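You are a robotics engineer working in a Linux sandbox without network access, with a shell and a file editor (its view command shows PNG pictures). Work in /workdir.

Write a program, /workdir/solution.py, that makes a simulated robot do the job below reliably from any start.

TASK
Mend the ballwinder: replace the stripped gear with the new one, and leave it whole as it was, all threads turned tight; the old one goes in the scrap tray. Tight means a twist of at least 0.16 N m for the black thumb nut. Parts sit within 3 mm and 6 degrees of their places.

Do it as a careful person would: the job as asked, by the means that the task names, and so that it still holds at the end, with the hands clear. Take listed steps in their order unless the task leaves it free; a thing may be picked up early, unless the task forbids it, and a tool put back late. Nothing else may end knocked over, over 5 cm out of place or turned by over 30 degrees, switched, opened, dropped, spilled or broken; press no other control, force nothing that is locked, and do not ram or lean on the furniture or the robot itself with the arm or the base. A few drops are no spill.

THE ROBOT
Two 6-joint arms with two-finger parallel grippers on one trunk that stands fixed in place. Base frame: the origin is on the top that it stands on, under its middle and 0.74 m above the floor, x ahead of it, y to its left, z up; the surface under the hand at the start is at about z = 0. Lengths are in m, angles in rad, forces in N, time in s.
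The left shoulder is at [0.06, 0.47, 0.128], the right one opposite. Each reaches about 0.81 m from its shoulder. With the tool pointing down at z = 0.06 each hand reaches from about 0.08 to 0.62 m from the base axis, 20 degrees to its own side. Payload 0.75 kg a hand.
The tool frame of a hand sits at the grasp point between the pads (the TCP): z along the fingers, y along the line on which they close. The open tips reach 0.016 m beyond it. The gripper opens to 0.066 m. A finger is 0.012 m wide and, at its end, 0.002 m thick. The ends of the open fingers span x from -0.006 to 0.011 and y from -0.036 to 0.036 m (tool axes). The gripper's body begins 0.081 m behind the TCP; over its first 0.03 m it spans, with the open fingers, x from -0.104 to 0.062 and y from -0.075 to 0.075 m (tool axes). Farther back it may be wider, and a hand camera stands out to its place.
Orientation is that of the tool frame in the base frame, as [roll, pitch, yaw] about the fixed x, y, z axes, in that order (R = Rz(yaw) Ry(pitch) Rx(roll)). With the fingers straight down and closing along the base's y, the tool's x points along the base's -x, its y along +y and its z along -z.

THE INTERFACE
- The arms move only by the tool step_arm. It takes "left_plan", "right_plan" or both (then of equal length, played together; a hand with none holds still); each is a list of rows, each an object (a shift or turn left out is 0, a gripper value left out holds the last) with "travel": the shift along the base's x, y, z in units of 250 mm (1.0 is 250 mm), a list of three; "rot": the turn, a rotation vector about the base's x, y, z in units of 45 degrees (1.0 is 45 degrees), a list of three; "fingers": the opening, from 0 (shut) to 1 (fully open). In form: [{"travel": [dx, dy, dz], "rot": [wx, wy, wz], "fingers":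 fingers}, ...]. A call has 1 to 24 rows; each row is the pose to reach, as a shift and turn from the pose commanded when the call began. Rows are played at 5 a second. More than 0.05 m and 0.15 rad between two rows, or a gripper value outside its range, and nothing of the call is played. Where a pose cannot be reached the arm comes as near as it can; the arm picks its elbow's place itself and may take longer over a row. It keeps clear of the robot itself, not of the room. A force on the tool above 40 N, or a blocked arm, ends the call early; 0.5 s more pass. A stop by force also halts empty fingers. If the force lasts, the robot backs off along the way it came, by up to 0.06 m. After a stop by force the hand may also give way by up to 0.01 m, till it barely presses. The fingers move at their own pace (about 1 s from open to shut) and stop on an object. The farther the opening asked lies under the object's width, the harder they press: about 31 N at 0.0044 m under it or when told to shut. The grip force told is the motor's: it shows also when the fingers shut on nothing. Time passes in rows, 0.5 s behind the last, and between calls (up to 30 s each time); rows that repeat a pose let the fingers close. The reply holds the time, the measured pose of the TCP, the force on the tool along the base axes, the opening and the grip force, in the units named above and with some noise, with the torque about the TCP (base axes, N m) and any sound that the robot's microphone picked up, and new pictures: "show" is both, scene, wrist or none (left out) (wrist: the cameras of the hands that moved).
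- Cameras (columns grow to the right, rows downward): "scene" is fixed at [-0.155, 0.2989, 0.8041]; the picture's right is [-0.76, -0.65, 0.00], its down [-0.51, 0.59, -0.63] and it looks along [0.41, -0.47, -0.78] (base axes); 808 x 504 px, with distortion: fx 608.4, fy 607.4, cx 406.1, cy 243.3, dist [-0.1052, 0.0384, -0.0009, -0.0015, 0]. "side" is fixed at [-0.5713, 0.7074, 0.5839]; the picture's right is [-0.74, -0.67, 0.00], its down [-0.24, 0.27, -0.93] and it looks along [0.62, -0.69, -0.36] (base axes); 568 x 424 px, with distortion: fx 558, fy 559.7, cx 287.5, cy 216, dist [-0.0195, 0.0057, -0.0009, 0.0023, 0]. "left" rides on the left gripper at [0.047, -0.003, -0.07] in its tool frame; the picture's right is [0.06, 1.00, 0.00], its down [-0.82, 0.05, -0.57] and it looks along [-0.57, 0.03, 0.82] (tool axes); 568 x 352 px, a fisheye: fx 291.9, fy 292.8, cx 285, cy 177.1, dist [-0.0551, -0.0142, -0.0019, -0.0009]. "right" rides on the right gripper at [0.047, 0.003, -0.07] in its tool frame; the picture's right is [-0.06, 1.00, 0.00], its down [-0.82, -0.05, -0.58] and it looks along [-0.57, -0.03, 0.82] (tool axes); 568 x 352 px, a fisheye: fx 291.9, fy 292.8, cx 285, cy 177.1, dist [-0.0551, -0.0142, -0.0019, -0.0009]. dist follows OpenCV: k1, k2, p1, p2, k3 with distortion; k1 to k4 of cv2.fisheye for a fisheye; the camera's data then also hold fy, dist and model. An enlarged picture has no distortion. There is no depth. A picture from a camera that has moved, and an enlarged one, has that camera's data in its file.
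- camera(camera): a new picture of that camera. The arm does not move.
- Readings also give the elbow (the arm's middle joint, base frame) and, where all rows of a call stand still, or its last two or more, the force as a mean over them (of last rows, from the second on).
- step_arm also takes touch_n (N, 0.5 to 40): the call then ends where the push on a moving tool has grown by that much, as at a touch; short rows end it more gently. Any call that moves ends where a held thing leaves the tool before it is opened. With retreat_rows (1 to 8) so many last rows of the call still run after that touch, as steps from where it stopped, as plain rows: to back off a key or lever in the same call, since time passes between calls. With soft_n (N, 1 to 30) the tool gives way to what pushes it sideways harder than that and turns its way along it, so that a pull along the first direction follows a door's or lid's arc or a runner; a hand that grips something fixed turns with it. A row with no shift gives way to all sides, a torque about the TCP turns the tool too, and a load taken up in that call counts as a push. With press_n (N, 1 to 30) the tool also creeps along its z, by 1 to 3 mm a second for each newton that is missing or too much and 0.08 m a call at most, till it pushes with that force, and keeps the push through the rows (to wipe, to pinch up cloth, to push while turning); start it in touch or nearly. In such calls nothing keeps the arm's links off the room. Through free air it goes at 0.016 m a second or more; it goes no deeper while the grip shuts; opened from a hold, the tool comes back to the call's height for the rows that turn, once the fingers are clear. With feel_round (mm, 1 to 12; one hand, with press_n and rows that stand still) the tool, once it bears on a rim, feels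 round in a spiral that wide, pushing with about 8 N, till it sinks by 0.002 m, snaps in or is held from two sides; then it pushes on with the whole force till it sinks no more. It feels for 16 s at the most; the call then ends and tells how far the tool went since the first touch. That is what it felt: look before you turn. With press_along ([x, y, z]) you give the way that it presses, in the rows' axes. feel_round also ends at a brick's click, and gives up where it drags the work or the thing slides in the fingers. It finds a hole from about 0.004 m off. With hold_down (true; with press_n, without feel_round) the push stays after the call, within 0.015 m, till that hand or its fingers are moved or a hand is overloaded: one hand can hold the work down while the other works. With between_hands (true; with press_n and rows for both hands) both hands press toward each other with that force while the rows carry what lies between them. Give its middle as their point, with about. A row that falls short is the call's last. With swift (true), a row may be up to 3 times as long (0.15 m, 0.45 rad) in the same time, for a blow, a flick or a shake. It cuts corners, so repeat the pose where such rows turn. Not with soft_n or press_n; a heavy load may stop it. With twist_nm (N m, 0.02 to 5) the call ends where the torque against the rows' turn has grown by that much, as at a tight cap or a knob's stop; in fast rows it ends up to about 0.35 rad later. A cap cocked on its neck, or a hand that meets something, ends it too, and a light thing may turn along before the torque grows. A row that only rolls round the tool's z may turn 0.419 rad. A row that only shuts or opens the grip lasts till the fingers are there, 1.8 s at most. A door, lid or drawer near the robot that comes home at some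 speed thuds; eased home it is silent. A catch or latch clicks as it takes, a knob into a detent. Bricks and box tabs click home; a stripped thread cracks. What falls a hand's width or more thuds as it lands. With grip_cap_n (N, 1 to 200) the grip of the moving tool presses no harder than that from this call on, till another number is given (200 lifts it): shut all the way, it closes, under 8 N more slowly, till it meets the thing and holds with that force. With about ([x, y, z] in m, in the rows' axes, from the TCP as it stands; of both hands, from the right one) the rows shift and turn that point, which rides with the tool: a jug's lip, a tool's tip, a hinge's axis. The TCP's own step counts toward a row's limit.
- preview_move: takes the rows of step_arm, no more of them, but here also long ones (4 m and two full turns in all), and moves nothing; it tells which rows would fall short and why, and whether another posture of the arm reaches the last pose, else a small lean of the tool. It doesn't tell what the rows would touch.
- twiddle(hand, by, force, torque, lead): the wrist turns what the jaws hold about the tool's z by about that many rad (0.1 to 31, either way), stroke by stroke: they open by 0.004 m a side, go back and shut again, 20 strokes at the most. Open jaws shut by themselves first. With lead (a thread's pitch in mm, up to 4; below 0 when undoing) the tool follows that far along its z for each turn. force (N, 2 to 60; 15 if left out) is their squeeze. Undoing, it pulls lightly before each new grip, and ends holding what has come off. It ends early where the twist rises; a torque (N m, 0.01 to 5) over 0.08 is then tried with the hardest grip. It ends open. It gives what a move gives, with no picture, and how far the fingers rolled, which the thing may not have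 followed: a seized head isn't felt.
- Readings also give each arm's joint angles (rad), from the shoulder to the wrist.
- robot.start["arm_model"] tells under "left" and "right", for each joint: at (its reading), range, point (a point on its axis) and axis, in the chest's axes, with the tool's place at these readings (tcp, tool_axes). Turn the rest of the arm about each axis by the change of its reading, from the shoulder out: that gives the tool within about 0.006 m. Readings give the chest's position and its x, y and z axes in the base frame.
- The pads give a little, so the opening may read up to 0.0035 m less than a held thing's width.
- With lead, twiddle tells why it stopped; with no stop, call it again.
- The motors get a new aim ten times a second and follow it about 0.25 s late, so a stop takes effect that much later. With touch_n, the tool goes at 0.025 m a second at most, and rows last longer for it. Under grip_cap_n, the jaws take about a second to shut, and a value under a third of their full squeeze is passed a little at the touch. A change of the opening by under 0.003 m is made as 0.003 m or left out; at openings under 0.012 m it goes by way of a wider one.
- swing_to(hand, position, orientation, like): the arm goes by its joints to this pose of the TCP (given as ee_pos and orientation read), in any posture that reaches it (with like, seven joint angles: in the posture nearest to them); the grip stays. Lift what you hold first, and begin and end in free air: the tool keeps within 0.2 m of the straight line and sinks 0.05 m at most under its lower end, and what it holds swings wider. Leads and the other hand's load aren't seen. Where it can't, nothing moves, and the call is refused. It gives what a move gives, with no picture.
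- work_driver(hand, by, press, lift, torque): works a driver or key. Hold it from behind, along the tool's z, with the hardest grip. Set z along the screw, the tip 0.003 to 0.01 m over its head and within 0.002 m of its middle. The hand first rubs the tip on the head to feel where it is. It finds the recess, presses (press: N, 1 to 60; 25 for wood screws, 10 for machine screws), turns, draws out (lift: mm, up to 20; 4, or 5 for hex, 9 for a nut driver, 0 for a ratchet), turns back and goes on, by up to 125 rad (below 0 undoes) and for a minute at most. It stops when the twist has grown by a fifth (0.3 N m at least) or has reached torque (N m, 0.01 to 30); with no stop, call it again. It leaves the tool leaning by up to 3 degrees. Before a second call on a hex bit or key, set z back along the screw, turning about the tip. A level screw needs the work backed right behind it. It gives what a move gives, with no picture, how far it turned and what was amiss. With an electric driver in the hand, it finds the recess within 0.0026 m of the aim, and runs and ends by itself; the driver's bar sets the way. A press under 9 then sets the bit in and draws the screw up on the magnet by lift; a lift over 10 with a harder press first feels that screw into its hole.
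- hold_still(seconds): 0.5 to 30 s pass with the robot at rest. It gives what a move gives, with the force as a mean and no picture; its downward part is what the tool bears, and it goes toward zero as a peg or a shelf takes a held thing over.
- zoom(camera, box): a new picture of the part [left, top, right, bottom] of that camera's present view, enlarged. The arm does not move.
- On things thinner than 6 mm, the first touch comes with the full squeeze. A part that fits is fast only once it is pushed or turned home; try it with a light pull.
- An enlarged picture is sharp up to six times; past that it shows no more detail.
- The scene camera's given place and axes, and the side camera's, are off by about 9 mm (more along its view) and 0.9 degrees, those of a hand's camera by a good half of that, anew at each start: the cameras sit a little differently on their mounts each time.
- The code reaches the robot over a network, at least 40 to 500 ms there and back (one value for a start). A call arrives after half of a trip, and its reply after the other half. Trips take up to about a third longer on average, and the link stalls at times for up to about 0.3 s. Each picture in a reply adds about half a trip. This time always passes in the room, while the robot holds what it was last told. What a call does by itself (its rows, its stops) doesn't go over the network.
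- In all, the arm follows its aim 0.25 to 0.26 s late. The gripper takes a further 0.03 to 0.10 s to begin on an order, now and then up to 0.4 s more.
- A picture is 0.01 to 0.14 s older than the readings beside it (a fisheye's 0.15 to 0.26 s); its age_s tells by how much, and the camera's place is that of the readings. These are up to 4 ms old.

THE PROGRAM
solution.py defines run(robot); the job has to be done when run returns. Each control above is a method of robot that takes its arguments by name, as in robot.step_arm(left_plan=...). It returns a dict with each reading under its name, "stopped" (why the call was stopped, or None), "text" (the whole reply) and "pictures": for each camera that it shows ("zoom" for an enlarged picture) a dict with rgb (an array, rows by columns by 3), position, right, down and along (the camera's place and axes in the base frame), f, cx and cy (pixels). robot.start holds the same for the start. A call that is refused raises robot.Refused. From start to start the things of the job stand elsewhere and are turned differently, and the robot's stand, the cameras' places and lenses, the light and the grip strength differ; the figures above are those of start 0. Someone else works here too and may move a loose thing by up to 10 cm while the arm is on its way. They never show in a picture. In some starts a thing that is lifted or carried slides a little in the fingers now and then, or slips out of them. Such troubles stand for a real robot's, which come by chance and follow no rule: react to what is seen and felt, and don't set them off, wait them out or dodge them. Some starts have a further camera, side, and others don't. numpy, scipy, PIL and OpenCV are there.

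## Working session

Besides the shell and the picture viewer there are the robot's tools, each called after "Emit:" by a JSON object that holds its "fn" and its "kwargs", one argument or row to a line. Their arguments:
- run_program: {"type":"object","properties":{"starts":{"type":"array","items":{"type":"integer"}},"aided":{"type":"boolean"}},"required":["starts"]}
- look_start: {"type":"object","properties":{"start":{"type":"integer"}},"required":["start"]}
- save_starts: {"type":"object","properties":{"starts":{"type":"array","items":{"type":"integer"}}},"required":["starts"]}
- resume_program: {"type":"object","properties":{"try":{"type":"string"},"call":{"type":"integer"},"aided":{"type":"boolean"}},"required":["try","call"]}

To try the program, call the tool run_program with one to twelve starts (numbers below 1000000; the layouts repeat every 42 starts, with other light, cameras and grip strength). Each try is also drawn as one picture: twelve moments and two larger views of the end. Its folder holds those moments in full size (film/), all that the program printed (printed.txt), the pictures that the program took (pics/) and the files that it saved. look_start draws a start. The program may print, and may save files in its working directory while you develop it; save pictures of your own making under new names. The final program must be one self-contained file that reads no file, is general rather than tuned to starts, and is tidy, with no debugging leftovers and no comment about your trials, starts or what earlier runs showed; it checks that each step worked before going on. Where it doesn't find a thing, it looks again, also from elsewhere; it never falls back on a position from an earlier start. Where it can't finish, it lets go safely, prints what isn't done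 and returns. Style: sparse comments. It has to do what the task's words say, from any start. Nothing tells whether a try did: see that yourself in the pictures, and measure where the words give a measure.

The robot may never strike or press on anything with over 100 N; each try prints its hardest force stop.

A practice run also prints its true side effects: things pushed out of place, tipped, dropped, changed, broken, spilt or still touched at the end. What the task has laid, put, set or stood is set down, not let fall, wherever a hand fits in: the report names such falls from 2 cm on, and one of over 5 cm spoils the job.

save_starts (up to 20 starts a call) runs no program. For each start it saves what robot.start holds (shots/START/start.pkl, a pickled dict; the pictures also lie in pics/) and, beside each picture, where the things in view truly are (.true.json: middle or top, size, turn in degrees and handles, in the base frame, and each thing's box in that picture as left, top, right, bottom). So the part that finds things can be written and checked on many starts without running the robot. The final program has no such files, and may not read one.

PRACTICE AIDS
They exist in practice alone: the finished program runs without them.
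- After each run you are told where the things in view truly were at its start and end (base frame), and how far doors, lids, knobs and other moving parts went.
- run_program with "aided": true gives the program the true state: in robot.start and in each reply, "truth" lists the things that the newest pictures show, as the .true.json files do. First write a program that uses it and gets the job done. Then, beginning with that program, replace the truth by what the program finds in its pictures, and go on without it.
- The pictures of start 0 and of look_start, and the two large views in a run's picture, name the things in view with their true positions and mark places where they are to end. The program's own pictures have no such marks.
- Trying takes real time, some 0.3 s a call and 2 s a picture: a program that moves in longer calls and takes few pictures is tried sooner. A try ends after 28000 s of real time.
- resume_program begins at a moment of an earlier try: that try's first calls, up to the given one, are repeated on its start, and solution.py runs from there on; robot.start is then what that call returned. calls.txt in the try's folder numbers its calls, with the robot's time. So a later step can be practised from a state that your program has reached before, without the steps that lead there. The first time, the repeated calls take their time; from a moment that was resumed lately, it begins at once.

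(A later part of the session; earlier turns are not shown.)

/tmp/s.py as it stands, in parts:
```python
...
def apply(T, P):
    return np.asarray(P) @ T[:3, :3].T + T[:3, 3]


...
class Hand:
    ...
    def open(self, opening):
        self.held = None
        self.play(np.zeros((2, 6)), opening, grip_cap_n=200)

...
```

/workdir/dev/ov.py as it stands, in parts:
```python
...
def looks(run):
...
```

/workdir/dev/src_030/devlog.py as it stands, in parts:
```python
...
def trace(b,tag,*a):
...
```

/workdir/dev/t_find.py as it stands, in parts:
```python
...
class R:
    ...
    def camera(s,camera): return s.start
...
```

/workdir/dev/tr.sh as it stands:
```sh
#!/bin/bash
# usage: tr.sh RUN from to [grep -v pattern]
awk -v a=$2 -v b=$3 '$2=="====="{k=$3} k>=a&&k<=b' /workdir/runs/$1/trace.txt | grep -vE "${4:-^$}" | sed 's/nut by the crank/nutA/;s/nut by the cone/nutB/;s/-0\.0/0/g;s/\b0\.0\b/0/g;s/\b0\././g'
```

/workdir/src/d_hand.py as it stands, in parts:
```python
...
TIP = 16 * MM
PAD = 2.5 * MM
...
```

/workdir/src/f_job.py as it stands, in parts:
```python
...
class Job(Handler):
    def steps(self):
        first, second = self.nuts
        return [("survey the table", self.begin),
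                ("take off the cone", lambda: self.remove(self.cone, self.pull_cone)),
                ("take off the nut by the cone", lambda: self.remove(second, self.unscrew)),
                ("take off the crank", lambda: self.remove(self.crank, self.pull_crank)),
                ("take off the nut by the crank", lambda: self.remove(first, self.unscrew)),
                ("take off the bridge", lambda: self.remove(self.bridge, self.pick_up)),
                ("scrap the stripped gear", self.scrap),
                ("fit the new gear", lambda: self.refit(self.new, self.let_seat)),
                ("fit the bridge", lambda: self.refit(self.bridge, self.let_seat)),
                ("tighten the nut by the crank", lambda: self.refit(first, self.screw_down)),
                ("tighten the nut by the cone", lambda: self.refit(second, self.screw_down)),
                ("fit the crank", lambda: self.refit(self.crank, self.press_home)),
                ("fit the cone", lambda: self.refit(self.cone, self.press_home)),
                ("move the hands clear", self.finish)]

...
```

```bash
cd /workdir && grep -B14 -A22 'SETBACK the fingers' runs/038_start3/trace.txt | cut -c1-170 | sed 's/nut by the cone/nutB/'; grep ===== runs/038_start3/trace.txt
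```

```text
1021 look r [-0.0 0.0 0.0 0.0 -0.1 0.0] [0.0 -0.0 -0.1] 0.75
1021 locate nutB [-0.2 0.4 -0.7 -0.2 -0.1 0.0] 0.84 0.97 True true-est [0.4 0.2 -1.9] tilt 0
1021 hand wound h=5.6 r tip [99.9 0.8 53.1] ax [0.3 -0.7] roll 2.2 F [0.4 5.5 0.6] Tz -0.01 op 33.7
1022 hand shut r tip [99.7 -0.5 53.2] ax [0.3 -0.7] roll 2.2 F [1.5 4.7 1.3] Tz 0.01 op 24.2
1023 drift [3.9 -0.5 1.7] crept [0.4 -0.8]
1027 look r [0.1 0.0 0.0 -0.1 -0.1 -0.0] [-0.1 -0.0 0.0] 0.75
1027 locate nutB [-0.2 0.3 -0.6 -0.1 -0.1 0.0] 0.72 0.97 True true-est [0.4 0.2 -2.3] tilt 0
1030 hand wound h=5.0 r tip [100.2 -0.9 53.2] ax [-0.1 0.4] roll 2.2 F [1.4 5.8 0.2] Tz 0.02 op 33.7
1031 hand shut r tip [100.1 -1.4 52.4] ax [-0.1 0.4] roll 2.2 F [-0.2 5.1 -0.7] Tz 0.00 op 24.4
1032 drift [6.8 -2.3 2.6] crept [0.3 -0.8]
1037 look r [0.0 -0.0 -0.3 0.2 0.2 0.0] [-7.8 -1.3 -3.9] 0.31 0.70
1037 locate nutB [0.1 -0.0 -2.1 0.0 0.0 -0.0] 0.86 0.98 True true-est [0.2 -0.1 -0.2] tilt 0
1042 hand wound h=2.9 r tip [100.1 0.1 52.1] ax [0.0 0.1] roll 2.1 F [1.6 4.5 0.4] Tz -0.01 op 34.3
1043 hand shut r tip [100.5 0.3 51.9] ax [0.1 -0.1] roll 2.1 F [0.4 3.9 -0.5] Tz -0.02 op 0.0
1043 SETBACK the fingers missed the nutB
1045 route right [210.0 -380.0 260.0] roll 0.2 lack 0 z [105.3 260.0]
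1048 route right [115.3 -111.0 125.0] roll 0.0 lack 0 z [264.4 125.0]
1053 look r [0.2 0.0 1.2 -0.0 -0.0 0.0] [-13.1 0.6 -7.5] 0.30 0.79
1053 locate nutB [0.1 -0.2 0.1 0.3 -0.1 0.0] 0.92 0.93 True true-est [-0.2 -1 -0.4] tilt 0
1053 route right [96.1 -77.0 115.4] roll 0.0 lack 0 z [123.0 115.4]
1058 look r [-0.0 0.4 -0.5 0.1 0.1 0.0] [-0.0 -0.4 0.1] 0.91
1058 locate nutB [-0.0 -0.3 -0.1 0.2 -0.2 0.0] 0.83 0.95 True true-est [-0.3 -1 -0.2] tilt 0
1058 route right [99.1 -45.1 111.5] roll -0.0 lack 0 z [111.4 111.5]
1063 look r [0.1 0.1 0.1 0.1 0.0 -0.0] [-0.1 -0.1 0.0] 0.87
1063 locate nutB [-0.0 -0.1 0.3 -0.0 -0.0 -0.0] 0.87 0.97 True true-est [-0.4 -0.9 -0.5] tilt 0
1067 look r [-0.1 0.4 -0.0 0.1 0.1 0.0] [0.2 -0.5 -0.0] 0.90
1067 locate nutB [0.0 -0.1 0.2 -0.0 -0.0 -0.0] 0.84 0.96 True true-est [-0.5 -1 -0.6] tilt 0
1071 look r [0.1 -0.1 -0.1 0.1 0.1 0.0] [-0.1 0.2 -0.1] 0.81
1071 locate nutB [0.2 -0.1 0.1 -0.0 0.1 0.0] 0.80 0.96 True true-est [-0.6 -1.2 -0.7] tilt 0
1076 hand round r tip [100.7 0.5 54.0] ax [0.2 -0.0] roll 0.0 F [-0.3 4.7 -1.4] Tz -0.05 op 43.4
1081 look r [-0.1 0.3 0.2 -0.0 0.1 -0.0] [0.0 -0.2 0.1] 0.88
1081 locate nutB [0.1 0.0 0.0 -0.0 0.1 0.0] 0.81 0.92 True true-est [-0.6 -1.3 -0.7] tilt 0
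1081 hand wound h=3.4 r tip [99.7 0.9 53.8] ax [0.0 -0.3] roll 0.7 F [0.3 3.8 -0.8] Tz 0.00 op 34.4
1082 hand shut r tip [100.3 0.1 54.0] ax [-0.0 -0.4] roll 0.7 F [0.4 4.5 0.3] Tz 0.01 op 24.4
1083 drift [2.1 -3.8 -0.1] crept [-4.4 2.6]
1087 look r [0.1 0.2 0.3 -0.0 0.1 0.0] [-0.1 -0.2 -0.0] 0.89
1087 locate nutB [0.1 -0.3 -0.8 0.1 0.0 0.0] 0.78 0.97 True true-est [-0.2 -1.1 -1] tilt 0
0 ===== 0 survey the table t=0 real=0
33 ===== 1 take off the cone t=41 real=57
97 ===== 2 take off the nut by the cone t=123 real=210
248 ===== 3 take off the crank t=327 real=499
313 ===== 4 take off the nut by the crank t=410 real=665
455 ===== 5 take off the bridge t=602 real=931
503 ===== 6 scrap the stripped gear t=656 real=1010
554 ===== 7 fit the new gear t=717 real=1086
625 ===== 8 fit the bridge t=796 real=1195
722 ===== 9 tighten the nut by the crank t=923 real=1377
898 ===== 10 tighten the nut by the cone t=1161 real=1737
1177 ===== 11 fit the crank t=1525 real=2322
1245 ===== 12 fit the cone t=1602 real=2425
1346 ===== 13 move the hands clear t=1712 real=2581
```

```bash
cd /workdir && dev/tr.sh 038_start3 10 10 'locate|sink' | sed -n 14,110p | cut -c1-130; cat dev/ov.py | head -30
```

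```text
929 look r [.1 1.0 -.2 .2 -.2 .1] [0 -.8 -.1] .86
929 pin [-.3 -.4 0] .79
932 look r [0 0 0 0 0 0] [0 0 0] .86
936 look r [-.1 0 -.4 .1 0 0] [.1 .1 0] .89
951 look r [0 0 0 .1 0 0] [0 0 0] .89
951 LANDED [0 -.9 11.4 .3 -.2 0]
955 look r [.1 0 0 0 0 0] [-.1 0 0] .91
959 look r [0 0 0 0 -.1 0] [0 0 0] .89
972 look r [0 .2 .1 0 0 0] [.1 -.2 0] .90
972 LANDED [-.4 -.9 7.4 -.8 0 -.2]
982 look r [-.4 .5 .5 0 -.5 0] [.3 -.3 0] .72
984 hand wound h=7.6 r tip [99.5 .2 55.9] ax [.1 .1] roll 2.2 F [-.8 -.9 -.4] Tz .00 op 33.7
985 hand shut r tip [99.5 .3 55.9] ax [.1 .1] roll 2.2 F [-.2 .7 1.2] Tz 01 op 23.9
986 drift [4.1 -.8 -.8] crept [.3 -.3]
990 look r [0 .1 .2 0 -.3 0] [0 -.1 0] .70
995 hand wound h=7.4 r tip [100.0 -.7 55.4] ax [0 .1] roll 2.2 F [1.2 2.8 .2] Tz 05 op 33.7
996 hand shut r tip [100.0 -.7 55.4] ax [0 .1] roll 2.2 F [1.0 4.2 .4] Tz 02 op 24.1
997 drift [6.1 -2.1 .9] crept [.4 -.4]
1001 look r [-.1 .2 0 0 -.1 0] [.1 -.3 -.1] .73
1004 hand wound h=6.9 r tip [100.5 -.9 56.1] ax [.1 .3] roll 2.2 F [1.7 4.2 .8] Tz 02 op 33.7
1005 hand shut r tip [99.6 -1.3 55.5] ax [.1 .5] roll 2.2 F [.9 2.2 -.5] Tz 02 op 24.4
1006 drift [4.9 -.5 2.0] crept [.4 -.8]
1010 look r [0 0 .1 0 -.1 0] [0 0 .1] .77
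1015 hand wound h=6.4 r tip [99.8 .4 55.0] ax [.2 0] roll 2.2 F [.6 .4 -.6] Tz .05 op 33.7
1016 hand shut r tip [99.5 -.3 54.8] ax [.1 .2] roll 2.2 F [.6 4.5 .5] Tz .03 op 24.4
1017 drift [1.9 .5 .3] crept [.5 -.8]
1021 look r [0 0 0 0 -.1 0] [0 0 -.1] .75
1021 hand wound h=5.6 r tip [99.9 .8 53.1] ax [.3 -.7] roll 2.2 F [.4 5.5 .6] Tz 01 op 33.7
1022 hand shut r tip [99.7 -.5 53.2] ax [.3 -.7] roll 2.2 F [1.5 4.7 1.3] Tz .01 op 24.2
1023 drift [3.9 -.5 1.7] crept [.4 -.8]
1027 look r [.1 0 0 -.1 -.1 0] [-.1 0 0] .75
1030 hand wound h=5.0 r tip [100.2 -.9 53.2] ax [-.1 .4] roll 2.2 F [1.4 5.8 .2] Tz .02 op 33.7
1031 hand shut r tip [100.1 -1.4 52.4] ax [-.1 .4] roll 2.2 F [-.2 5.1 -.7] Tz .00 op 24.4
1032 drift [6.8 -2.3 2.6] crept [.3 -.8]
1037 look r [0 0 -.3 .2 .2 0] [-7.8 -1.3 -3.9] .31 .70
1042 hand wound h=2.9 r tip [100.1 .1 52.1] ax [0 .1] roll 2.1 F [1.6 4.5 .4] Tz 01 op 34.3
1043 hand shut r tip [100.5 .3 51.9] ax [.1 -.1] roll 2.1 F [.4 3.9 -.5] Tz 02 op 0
1043 SETBACK the fingers missed the nutB
1045 route right [210.0 -380.0 260.0] roll .2 lack 0 z [105.3 260.0]
1048 route right [115.3 -111.0 125.0] roll 0 lack 0 z [264.4 125.0]
1053 look r [.2 0 1.2 0 0 0] [-13.1 .6 -7.5] .30 .79
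1053 route right [96.1 -77.0 115.4] roll 0 lack 0 z [123.0 115.4]
1058 look r [0 .4 -.5 .1 .1 0] [0 -.4 .1] .91
1058 route right [99.1 -45.1 111.5] roll 0 lack 0 z [111.4 111.5]
1063 look r [.1 .1 .1 .1 0 0] [-.1 -.1 0] .87
1067 look r [-.1 .4 0 .1 .1 0] [.2 -.5 0] .90
1071 look r [.1 -.1 -.1 .1 .1 0] [-.1 .2 -.1] .81
1076 hand round r tip [100.7 .5 54.0] ax [.2 0] roll 0 F [-.3 4.7 -1.4] Tz 05 op 43.4
1081 look r [-.1 .3 .2 0 .1 0] [0 -.2 .1] .88
1081 hand wound h=3.4 r tip [99.7 .9 53.8] ax [0 -.3] roll .7 F [.3 3.8 -.8] Tz .00 op 34.4
1082 hand shut r tip [100.3 .1 54.0] ax [0 -.4] roll .7 F [.4 4.5 .3] Tz .01 op 24.4
1083 drift [2.1 -3.8 -.1] crept [-4.4 2.6]
1087 look r [.1 .2 .3 0 .1 0] [-.1 -.2 0] .89
1092 hand wound h=2.7 r tip [99.8 -.2 50.9] ax [0 -.1] roll -.5 F [.1 2.1 1.9] Tz .01 op 34.3
1093 hand shut r tip [99.7 .3 50.9] ax [0 -.1] roll -.5 F [-.2 .2 2.2] Tz .02 op 24.4
1094 drift [-.8 -4.9 -1.2] crept [-4.6 2.4]
1098 look r [0 0 -.2 0 .1 0] [0 0 0] .87
1103 hand wound h=2.0 r tip [100.3 -.1 50.6] ax [-.1 0] roll -.5 F [-.5 -1.0 -.8] Tz 03 op 34.3
1104 hand shut r tip [100.8 -.2 50.7] ax [-.1 -.1] roll -.5 F [-.9 -.2 2.1] Tz 04 op 23.9
1105 drift [.3 -4.8 -.7] crept [-4.5 2.4]
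1109 look r [-.1 0 0 .1 .1 0] [.1 0 0] .80
1112 hand wound h=1.8 r tip [99.9 .1 47.7] ax [.1 -.3] roll -.5 F [-.6 -2.1 1.1] Tz 05 op 33.7
1113 hand shut r tip [100.6 .2 46.3] ax [.2 -.6] roll -.5 F [.2 -2.0 0] Tz .04 op 23.2
1114 drift [-.9 -3.1 -.2] crept [-4.5 2.4]
1118 look r [.1 0 0 -.1 .1 0] [-.2 0 0] .88
1123 hand wound h=1.5 r tip [99.2 .4 51.3] ax [.2 .2] roll -.5 F [-.8 -.6 -.8] Tz .00 op 33.7
1124 hand shut r tip [99.0 .8 51.3] ax [.3 .3] roll -.5 F [-.6 -1.3 1.4] Tz .03 op 23.0
1125 hand twist r tip [100.5 .8 50.8] ax [1.0 -.5] roll -2.7 F [-.2 -2.4 -.4] Tz .01 op 22.4
1126 hand twist r tip [100.5 .8 50.8] ax [1.0 -.5] roll -2.8 F [-.6 -3.7 0] Tz .03 op 22.4
1130 look r [.1 .1 .3 0 0 0] [-.1 -.1 0] .87
1133 hand wound h=1.3 r tip [100.8 .6 46.2] ax [-.1 -.6] roll -.5 F [-1.4 -2.4 1.2] Tz .00 op 34.4
1134 hand shut r tip [100.9 .1 46.2] ax [0 -.7] roll -.5 F [-1.6 -1.3 2.3] Tz 02 op 22.8
1135 !! step_arm stopped in row 23 (right hand): the torque grew by the amount asked
1135 hand twist r tip [98.3 -.7 46.2] ax [.2 .2] roll -2.6 F [0 2.5 .9] Tz -.16 op 22.3
1136 hand twist r tip [98.3 -.6 46.2] ax [.2 .2] roll -2.6 F [-.3 -2.4 4.3] Tz .23 op 22.3
1137 hand twist r tip [98.2 -.5 46.2] ax [.3 .2] roll -2.7 F [.8 -1.2 1.4] Tz .17 op 22.3
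1138 hand twist r tip [98.1 -.5 46.2] ax [.3 .2] roll -2.7 F [-.2 .7 -.7] Tz .14 op 22.3
1139 hand twist r tip [98.1 -.3 46.2] ax [.3 .2] roll -2.8 F [1.1 -1.5 -1.3] Tz .23 op 22.3
1143 look r [-.1 -.2 .1 0 .1 0] [.1 .2 0] .77
1145 hand wound h=.9 r tip [100.2 .6 46.3] ax [0 -.6] roll -.5 F [-.6 -5.6 .5] Tz .01 op 34.2
1146 hand shut r tip [99.8 .6 46.3] ax [-.2 -.7] roll -.5 F [-1.0 -5.1 .7] Tz .03 op 23.0
1147 !! step_arm stopped in row 3 (right hand): the torque grew by the amount asked
1147 hand twist r tip [99.6 .8 46.2] ax [-.1 -.7] roll -.5 F [-.3 -.7 -2.3] Tz 04 op 22.5
1148 hand twist r tip [99.6 .7 46.2] ax [-.1 -.7] roll -.6 F [-.3 .1 1.2] Tz .21 op 22.4
1149 hand twist r tip [99.6 .8 46.2] ax [-.1 -.7] roll -.6 F [.4 -.5 -.7] Tz .23 op 22.4
1150 hand twist r tip [99.6 .8 46.2] ax [-.1 -.7] roll -.7 F [-.2 -2.0 .3] Tz .26 op 22.4
1151 hand twist r tip [99.6 .9 46.2] ax [-.1 -.7] roll -.7 F [.2 -1.5 0] Tz .29 op 22.4
1152 hand twist r tip [99.7 .9 46.1] ax [0 -.8] roll -.8 F [.6 -2.2 -.4] Tz .24 op 22.4
1153 hand twist r tip [99.7 .9 46.1] ax [0 -.8] roll -.9 F [.2 -.1 -.3] Tz .26 op 22.4
1154 hand twist r tip [99.7 1.0 46.1] ax [.1 -.8] roll -.9 F [.9 -3.8 -.3] Tz .32 op 22.4
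1159 look r [0 .6 -.1 -.1 .2 -.1] [-.1 -.4 .1] .86
1167 hand wound h=1.0 r tip [99.4 -1.7 51.7] ax [-.1 .2] roll -1.3 F [-.3 -1.4 -1.2] Tz .01 op 34.4
1168 hand shut r tip [99.8 -1.4 51.9] ax [-.1 .2] roll -1.3 F [1.5 3.6 .1] Tz 02 op 23.8
1169 !! step_arm stopped in row 6 (right hand): the torque grew by the amount asked
1169 hand twist r tip [99.2 -1.2 51.6] ax [.5 .2] roll -1.7 F [-.7 .9 1.3] Tz -.22 op 22.3
1170 hand twist r tip [99.2 -1.2 51.6] ax [.5 .2] roll -1.7 F [.2 1.0 1.0] Tz .25 op 22.1
1171 hand twist r tip [99.2 -1.4 51.6] ax [.5 .3] roll -1.7 F [.1 -.2 .3] Tz .53 op 22.3
import sys; sys.path.insert(0,'/workdir/src');sys.path.insert(0,'/workdir/dev')
from f_job import *
from draw import draw,mont
def mk(t):
    rgb,f,c,d=t
    return View(dict(rgb=cv2.imdecode(rgb,1),f=f[0],fy=f[1],cx=c[0],cy=c[1],dist=d,model='fisheye' if d is not None and len(d)==4 else None,position=(0,0,0),right=(1,0,0),down=(0,1,0),along=(0,0,1)))
def looks(run):
    out={}
    with open(f'/workdir/runs/{run}/looks.pkl','rb') as o:
        try:
            while 1:
                l=pickle.load(o)
                if 'V' in l: out[l['n']]=l
                elif l['n'] in out: out[l['n']]['parts'][l['part']]=l['pose']
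        except EOFError: return out
if __name__=='__main__':
    L=looks(sys.argv[1]);P={p.name:p for p in make_parts()};ims=[]
    if len(sys.argv)<3: print(list(L));sys.exit()
    for a in sys.argv[2:]:
        l=L[int(a.rstrip('zr'))];v=mk(l['V']['z' in a])
        ims.append(draw(v,[] if 'r' in a else [(P[k].shape,inv(l['camera'])@T) for k,T in l['parts'].items() if k in P],[(fingers(l['opening']),inv(l['mount']),.0015)],s=1 if len(sys.argv)>6 else 1.3,text=a))
    mont(ims,3 if len(ims)>4 else 2,'/workdir/dev/a.png')
```

```bash
cd /workdir && python3 dev/ov.py 038_start3 1027 1037 1037r 1053 && sed -n 1028,1046p runs/038_start3/calls.txt | tr '\n' ';'
```

```text
1028 1320.8 s step_arm;1029 1321.9 s step_arm;1030 1322.9 s step_arm;1031 1325.0 s step_arm;1032 1327.8 s step_arm;1033 1329.0 s step_arm;1034 1332.7 s step_arm;1035 1334.0 s hold_still;1036 1334.3 s camera;1037 1334.7 s zoom;1038 1337.1 s step_arm;1039 1338.2 s step_arm;1040 1339.2 s step_arm;1041 1340.5 s step_arm;1042 1341.5 s step_arm;1043 1344.8 s step_arm;1044 1346.2 s step_arm;1045 1348.0 s step_arm;1046 1353.0 s step_arm;
```

View /workdir/dev/a.png

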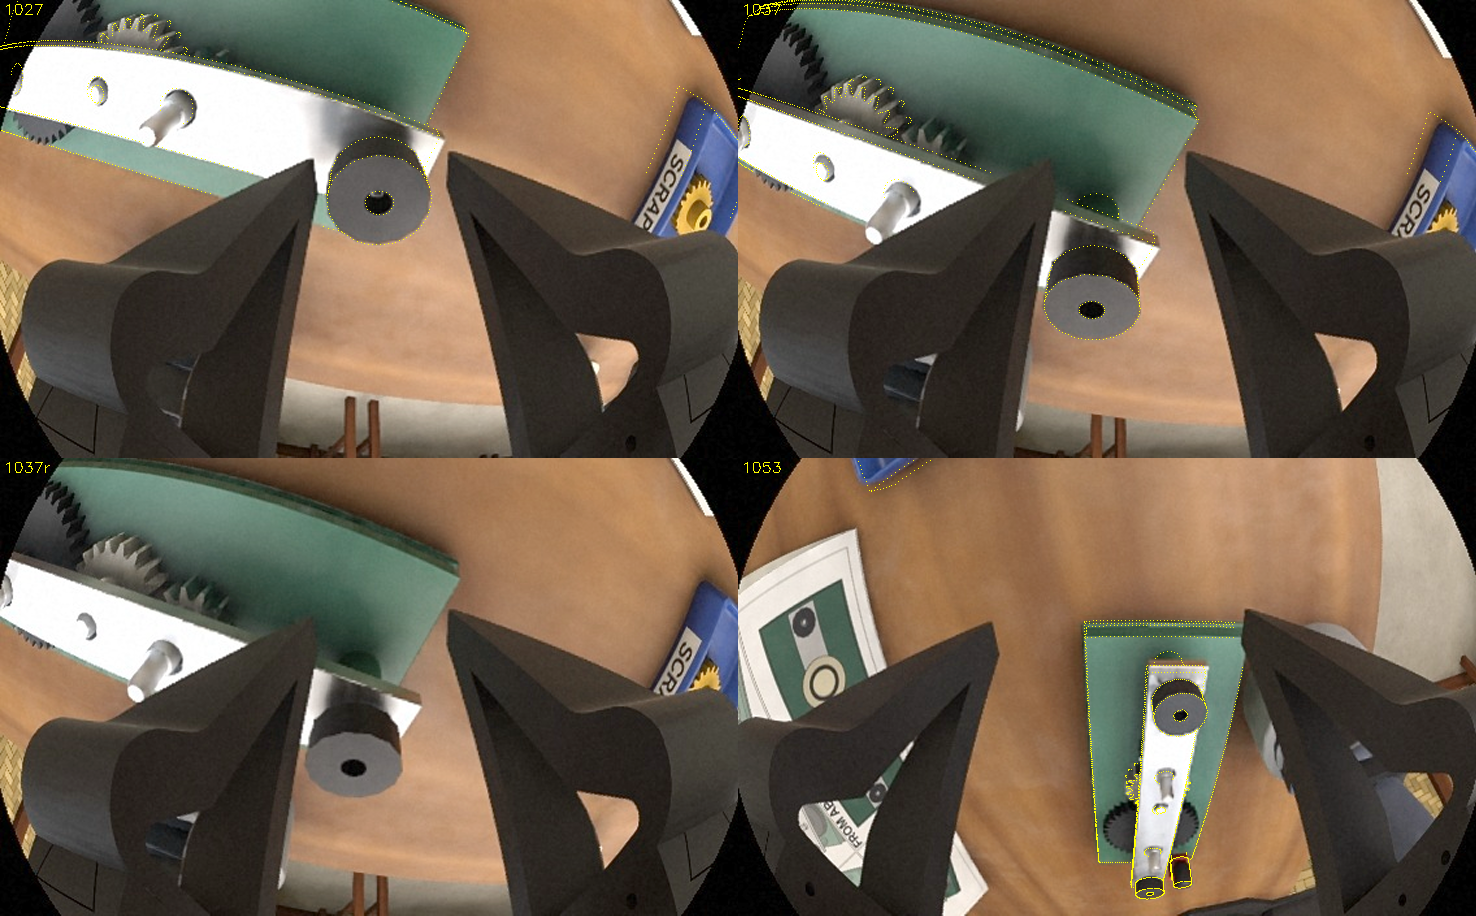

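```bash
cd /workdir && cat > solution.py <<'EOF'
import numpy as np
def run(robot):
    s=robot.start
    print({k:s[k] for k in s if k.startswith('right_')})
    for c in ('right','scene'):
        r=robot.camera(camera=c)
    print([(t['name'],t.get('centre'),t.get('yaw'),t.get('tilt')) for t in r['truth'] if 'nut' in t['name'] or 'base' in t['name']])
EOF
```

```text
(no output)
```

Emit:
{"fn": "resume_program", "kwargs": {
  "try": "038_start3",
  "call": 1032,
  "aided": true
}}

```text
start 3: the program ran to its end; ended at 1329 s after 2 calls; force stops 0; side effects: wool nut is still touched; picture: runs/039_start3/film.png
truly, at the start (base frame, m): large drive gear middle [0.14, 0.097, 0.035], turned -90.0 degrees; spindle pinion middle [0.14, 0.009, 0.035], turned -90.0 degrees; new gear middle [0.034, -0.158, 0.01], turned -20.0 degrees; bridge plate middle [0.14, 0.05, 0.042], turned -90.0 degrees; black thumb nut middle [0.14, 0.15, 0.052], turned -90.0 degrees; black thumb nut middle [0.14, -0.05, 0.052], turned -90.0 degrees; ballwinder crank middle [0.119, 0.097, 0.073], turned -90.0 degrees; winding cone middle [0.14, 0.009, 0.094], turned -90.0 degrees; stripped gear middle [0.14, 0.041, 0.028], turned -90.0 degrees; scrap tray top [0.172, -0.243, 0.004], turned -173.0 degrees; leaflet middle [0.394, 0.01, 0.133], turned -103.0 degrees; scrap tray middle [0.172, -0.243, 0.013], turned -173.0 degrees; ballwinder base middle [0.14, 0.05, 0.029], turned -90.0 degrees
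truly, at the end (base frame, m): large drive gear middle [0.137, 0.096, 0.035], turned -90.0 degrees; spindle pinion middle [0.137, 0.008, 0.035], turned -75.0 degrees; new gear middle [0.137, 0.041, 0.028], turned 3.0 degrees; bridge plate middle [0.138, 0.049, 0.042], turned -90.0 degrees; black thumb nut middle [0.138, 0.149, 0.052], turned 167.0 degrees; black thumb nut middle [0.137, -0.051, 0.055], turned -152.0 degrees; ballwinder crank middle [0.106, 0.179, 0.026], turned -1.0 degrees; winding cone middle [0.017, -0.256, 0.045], turned 50.0 degrees; stripped gear middle [0.172, -0.24, 0.014], turned -95.0 degrees; scrap tray top [0.172, -0.243, 0.004], turned -173.0 degrees; ballwinder base middle [0.137, 0.049, 0.029], turned -90.0 degrees; scrap tray middle [0.172, -0.243, 0.013], turned -173.0 degrees; leaflet middle [0.394, 0.01, 0.133], turned -103.0 degrees
{'right_ee_pos': [0.1387, -0.0522, 0.0674], 'right_orientation': [-3.121, -0.023, 2.49], 'right_force': [0.2, -2.8, 7.4], 'right_wrist_torque': [-0.22, 0.0, 0.1], 'right_opening': 0.0227, 'right_finger_force': 9.4, 'right_joint angles': [1.37, 0.332, 0.0, 1.669, 0.033, 1.148, 2.007], 'right_elbow': [0.0911, -0.3193, 0.3919]}
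[('black thumb nut', [0.138, 0.149, 0.052], 167.0, 0), ('black thumb nut', [0.137, -0.051, 0.055], -152.0, 0), ('ballwinder base', [0.137, 0.049, 0.029], -90.0, 0)]
```

Emit:
{"fn": "resume_program", "kwargs": {
  "try": "038_start3",
  "call": 1042,
  "aided": true
}}

```text
start 3: the program ran to its end; ended at 1343 s after 2 calls; force stops 0; side effects: none; picture: runs/040_start3/film.png
truly, at the start (base frame, m): large drive gear middle [0.14, 0.097, 0.035], turned -90.0 degrees; spindle pinion middle [0.14, 0.009, 0.035], turned -90.0 degrees; new gear middle [0.034, -0.158, 0.01], turned -20.0 degrees; bridge plate middle [0.14, 0.05, 0.042], turned -90.0 degrees; black thumb nut middle [0.14, 0.15, 0.052], turned -90.0 degrees; black thumb nut middle [0.14, -0.05, 0.052], turned -90.0 degrees; ballwinder crank middle [0.119, 0.097, 0.073], turned -90.0 degrees; winding cone middle [0.14, 0.009, 0.094], turned -90.0 degrees; stripped gear middle [0.14, 0.041, 0.028], turned -90.0 degrees; scrap tray top [0.172, -0.243, 0.004], turned -173.0 degrees; leaflet middle [0.394, 0.01, 0.133], turned -103.0 degrees; scrap tray middle [0.172, -0.243, 0.013], turned -173.0 degrees; ballwinder base middle [0.14, 0.05, 0.029], turned -90.0 degrees
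truly, at the end (base frame, m): large drive gear middle [0.126, 0.094, 0.035], turned -101.0 degrees; spindle pinion middle [0.109, 0.008, 0.035], turned -86.0 degrees; new gear middle [0.115, 0.04, 0.028], turned -8.0 degrees; bridge plate middle [0.117, 0.047, 0.042], turned -102.0 degrees; black thumb nut middle [0.136, 0.146, 0.052], turned 156.0 degrees; black thumb nut middle [0.097, -0.05, 0.055], turned -148.0 degrees; ballwinder crank middle [0.109, 0.181, 0.026], turned -5.0 degrees; winding cone middle [0.017, -0.256, 0.045], turned 50.0 degrees; stripped gear middle [0.172, -0.24, 0.014], turned -95.0 degrees; scrap tray top [0.172, -0.243, 0.004], turned -173.0 degrees; ballwinder base middle [0.117, 0.048, 0.029], turned -101.0 degrees; scrap tray middle [0.172, -0.243, 0.013], turned -173.0 degrees; leaflet middle [0.394, 0.01, 0.133], turned -103.0 degrees
{'right_ee_pos': [0.1188, -0.0508, 0.0649], 'right_orientation': [-3.126, 0.012, 0.44], 'right_force': [0.2, 4.4, 0.4], 'right_wrist_torque': [-0.2, 0.09, -0.02], 'right_opening': 0.0343, 'right_finger_force': 0.1, 'right_joint angles': [1.422, 0.321, 0.0, 1.695, 0.021, 1.119, -2.169], 'right_elbow': [0.0821, -0.3203, 0.3939]}
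[('black thumb nut', [0.136, 0.146, 0.052], 156.0, 0), ('black thumb nut', [0.097, -0.05, 0.055], -148.0, 0), ('ballwinder base', [0.117, 0.048, 0.029], -101.0, 0)]
```

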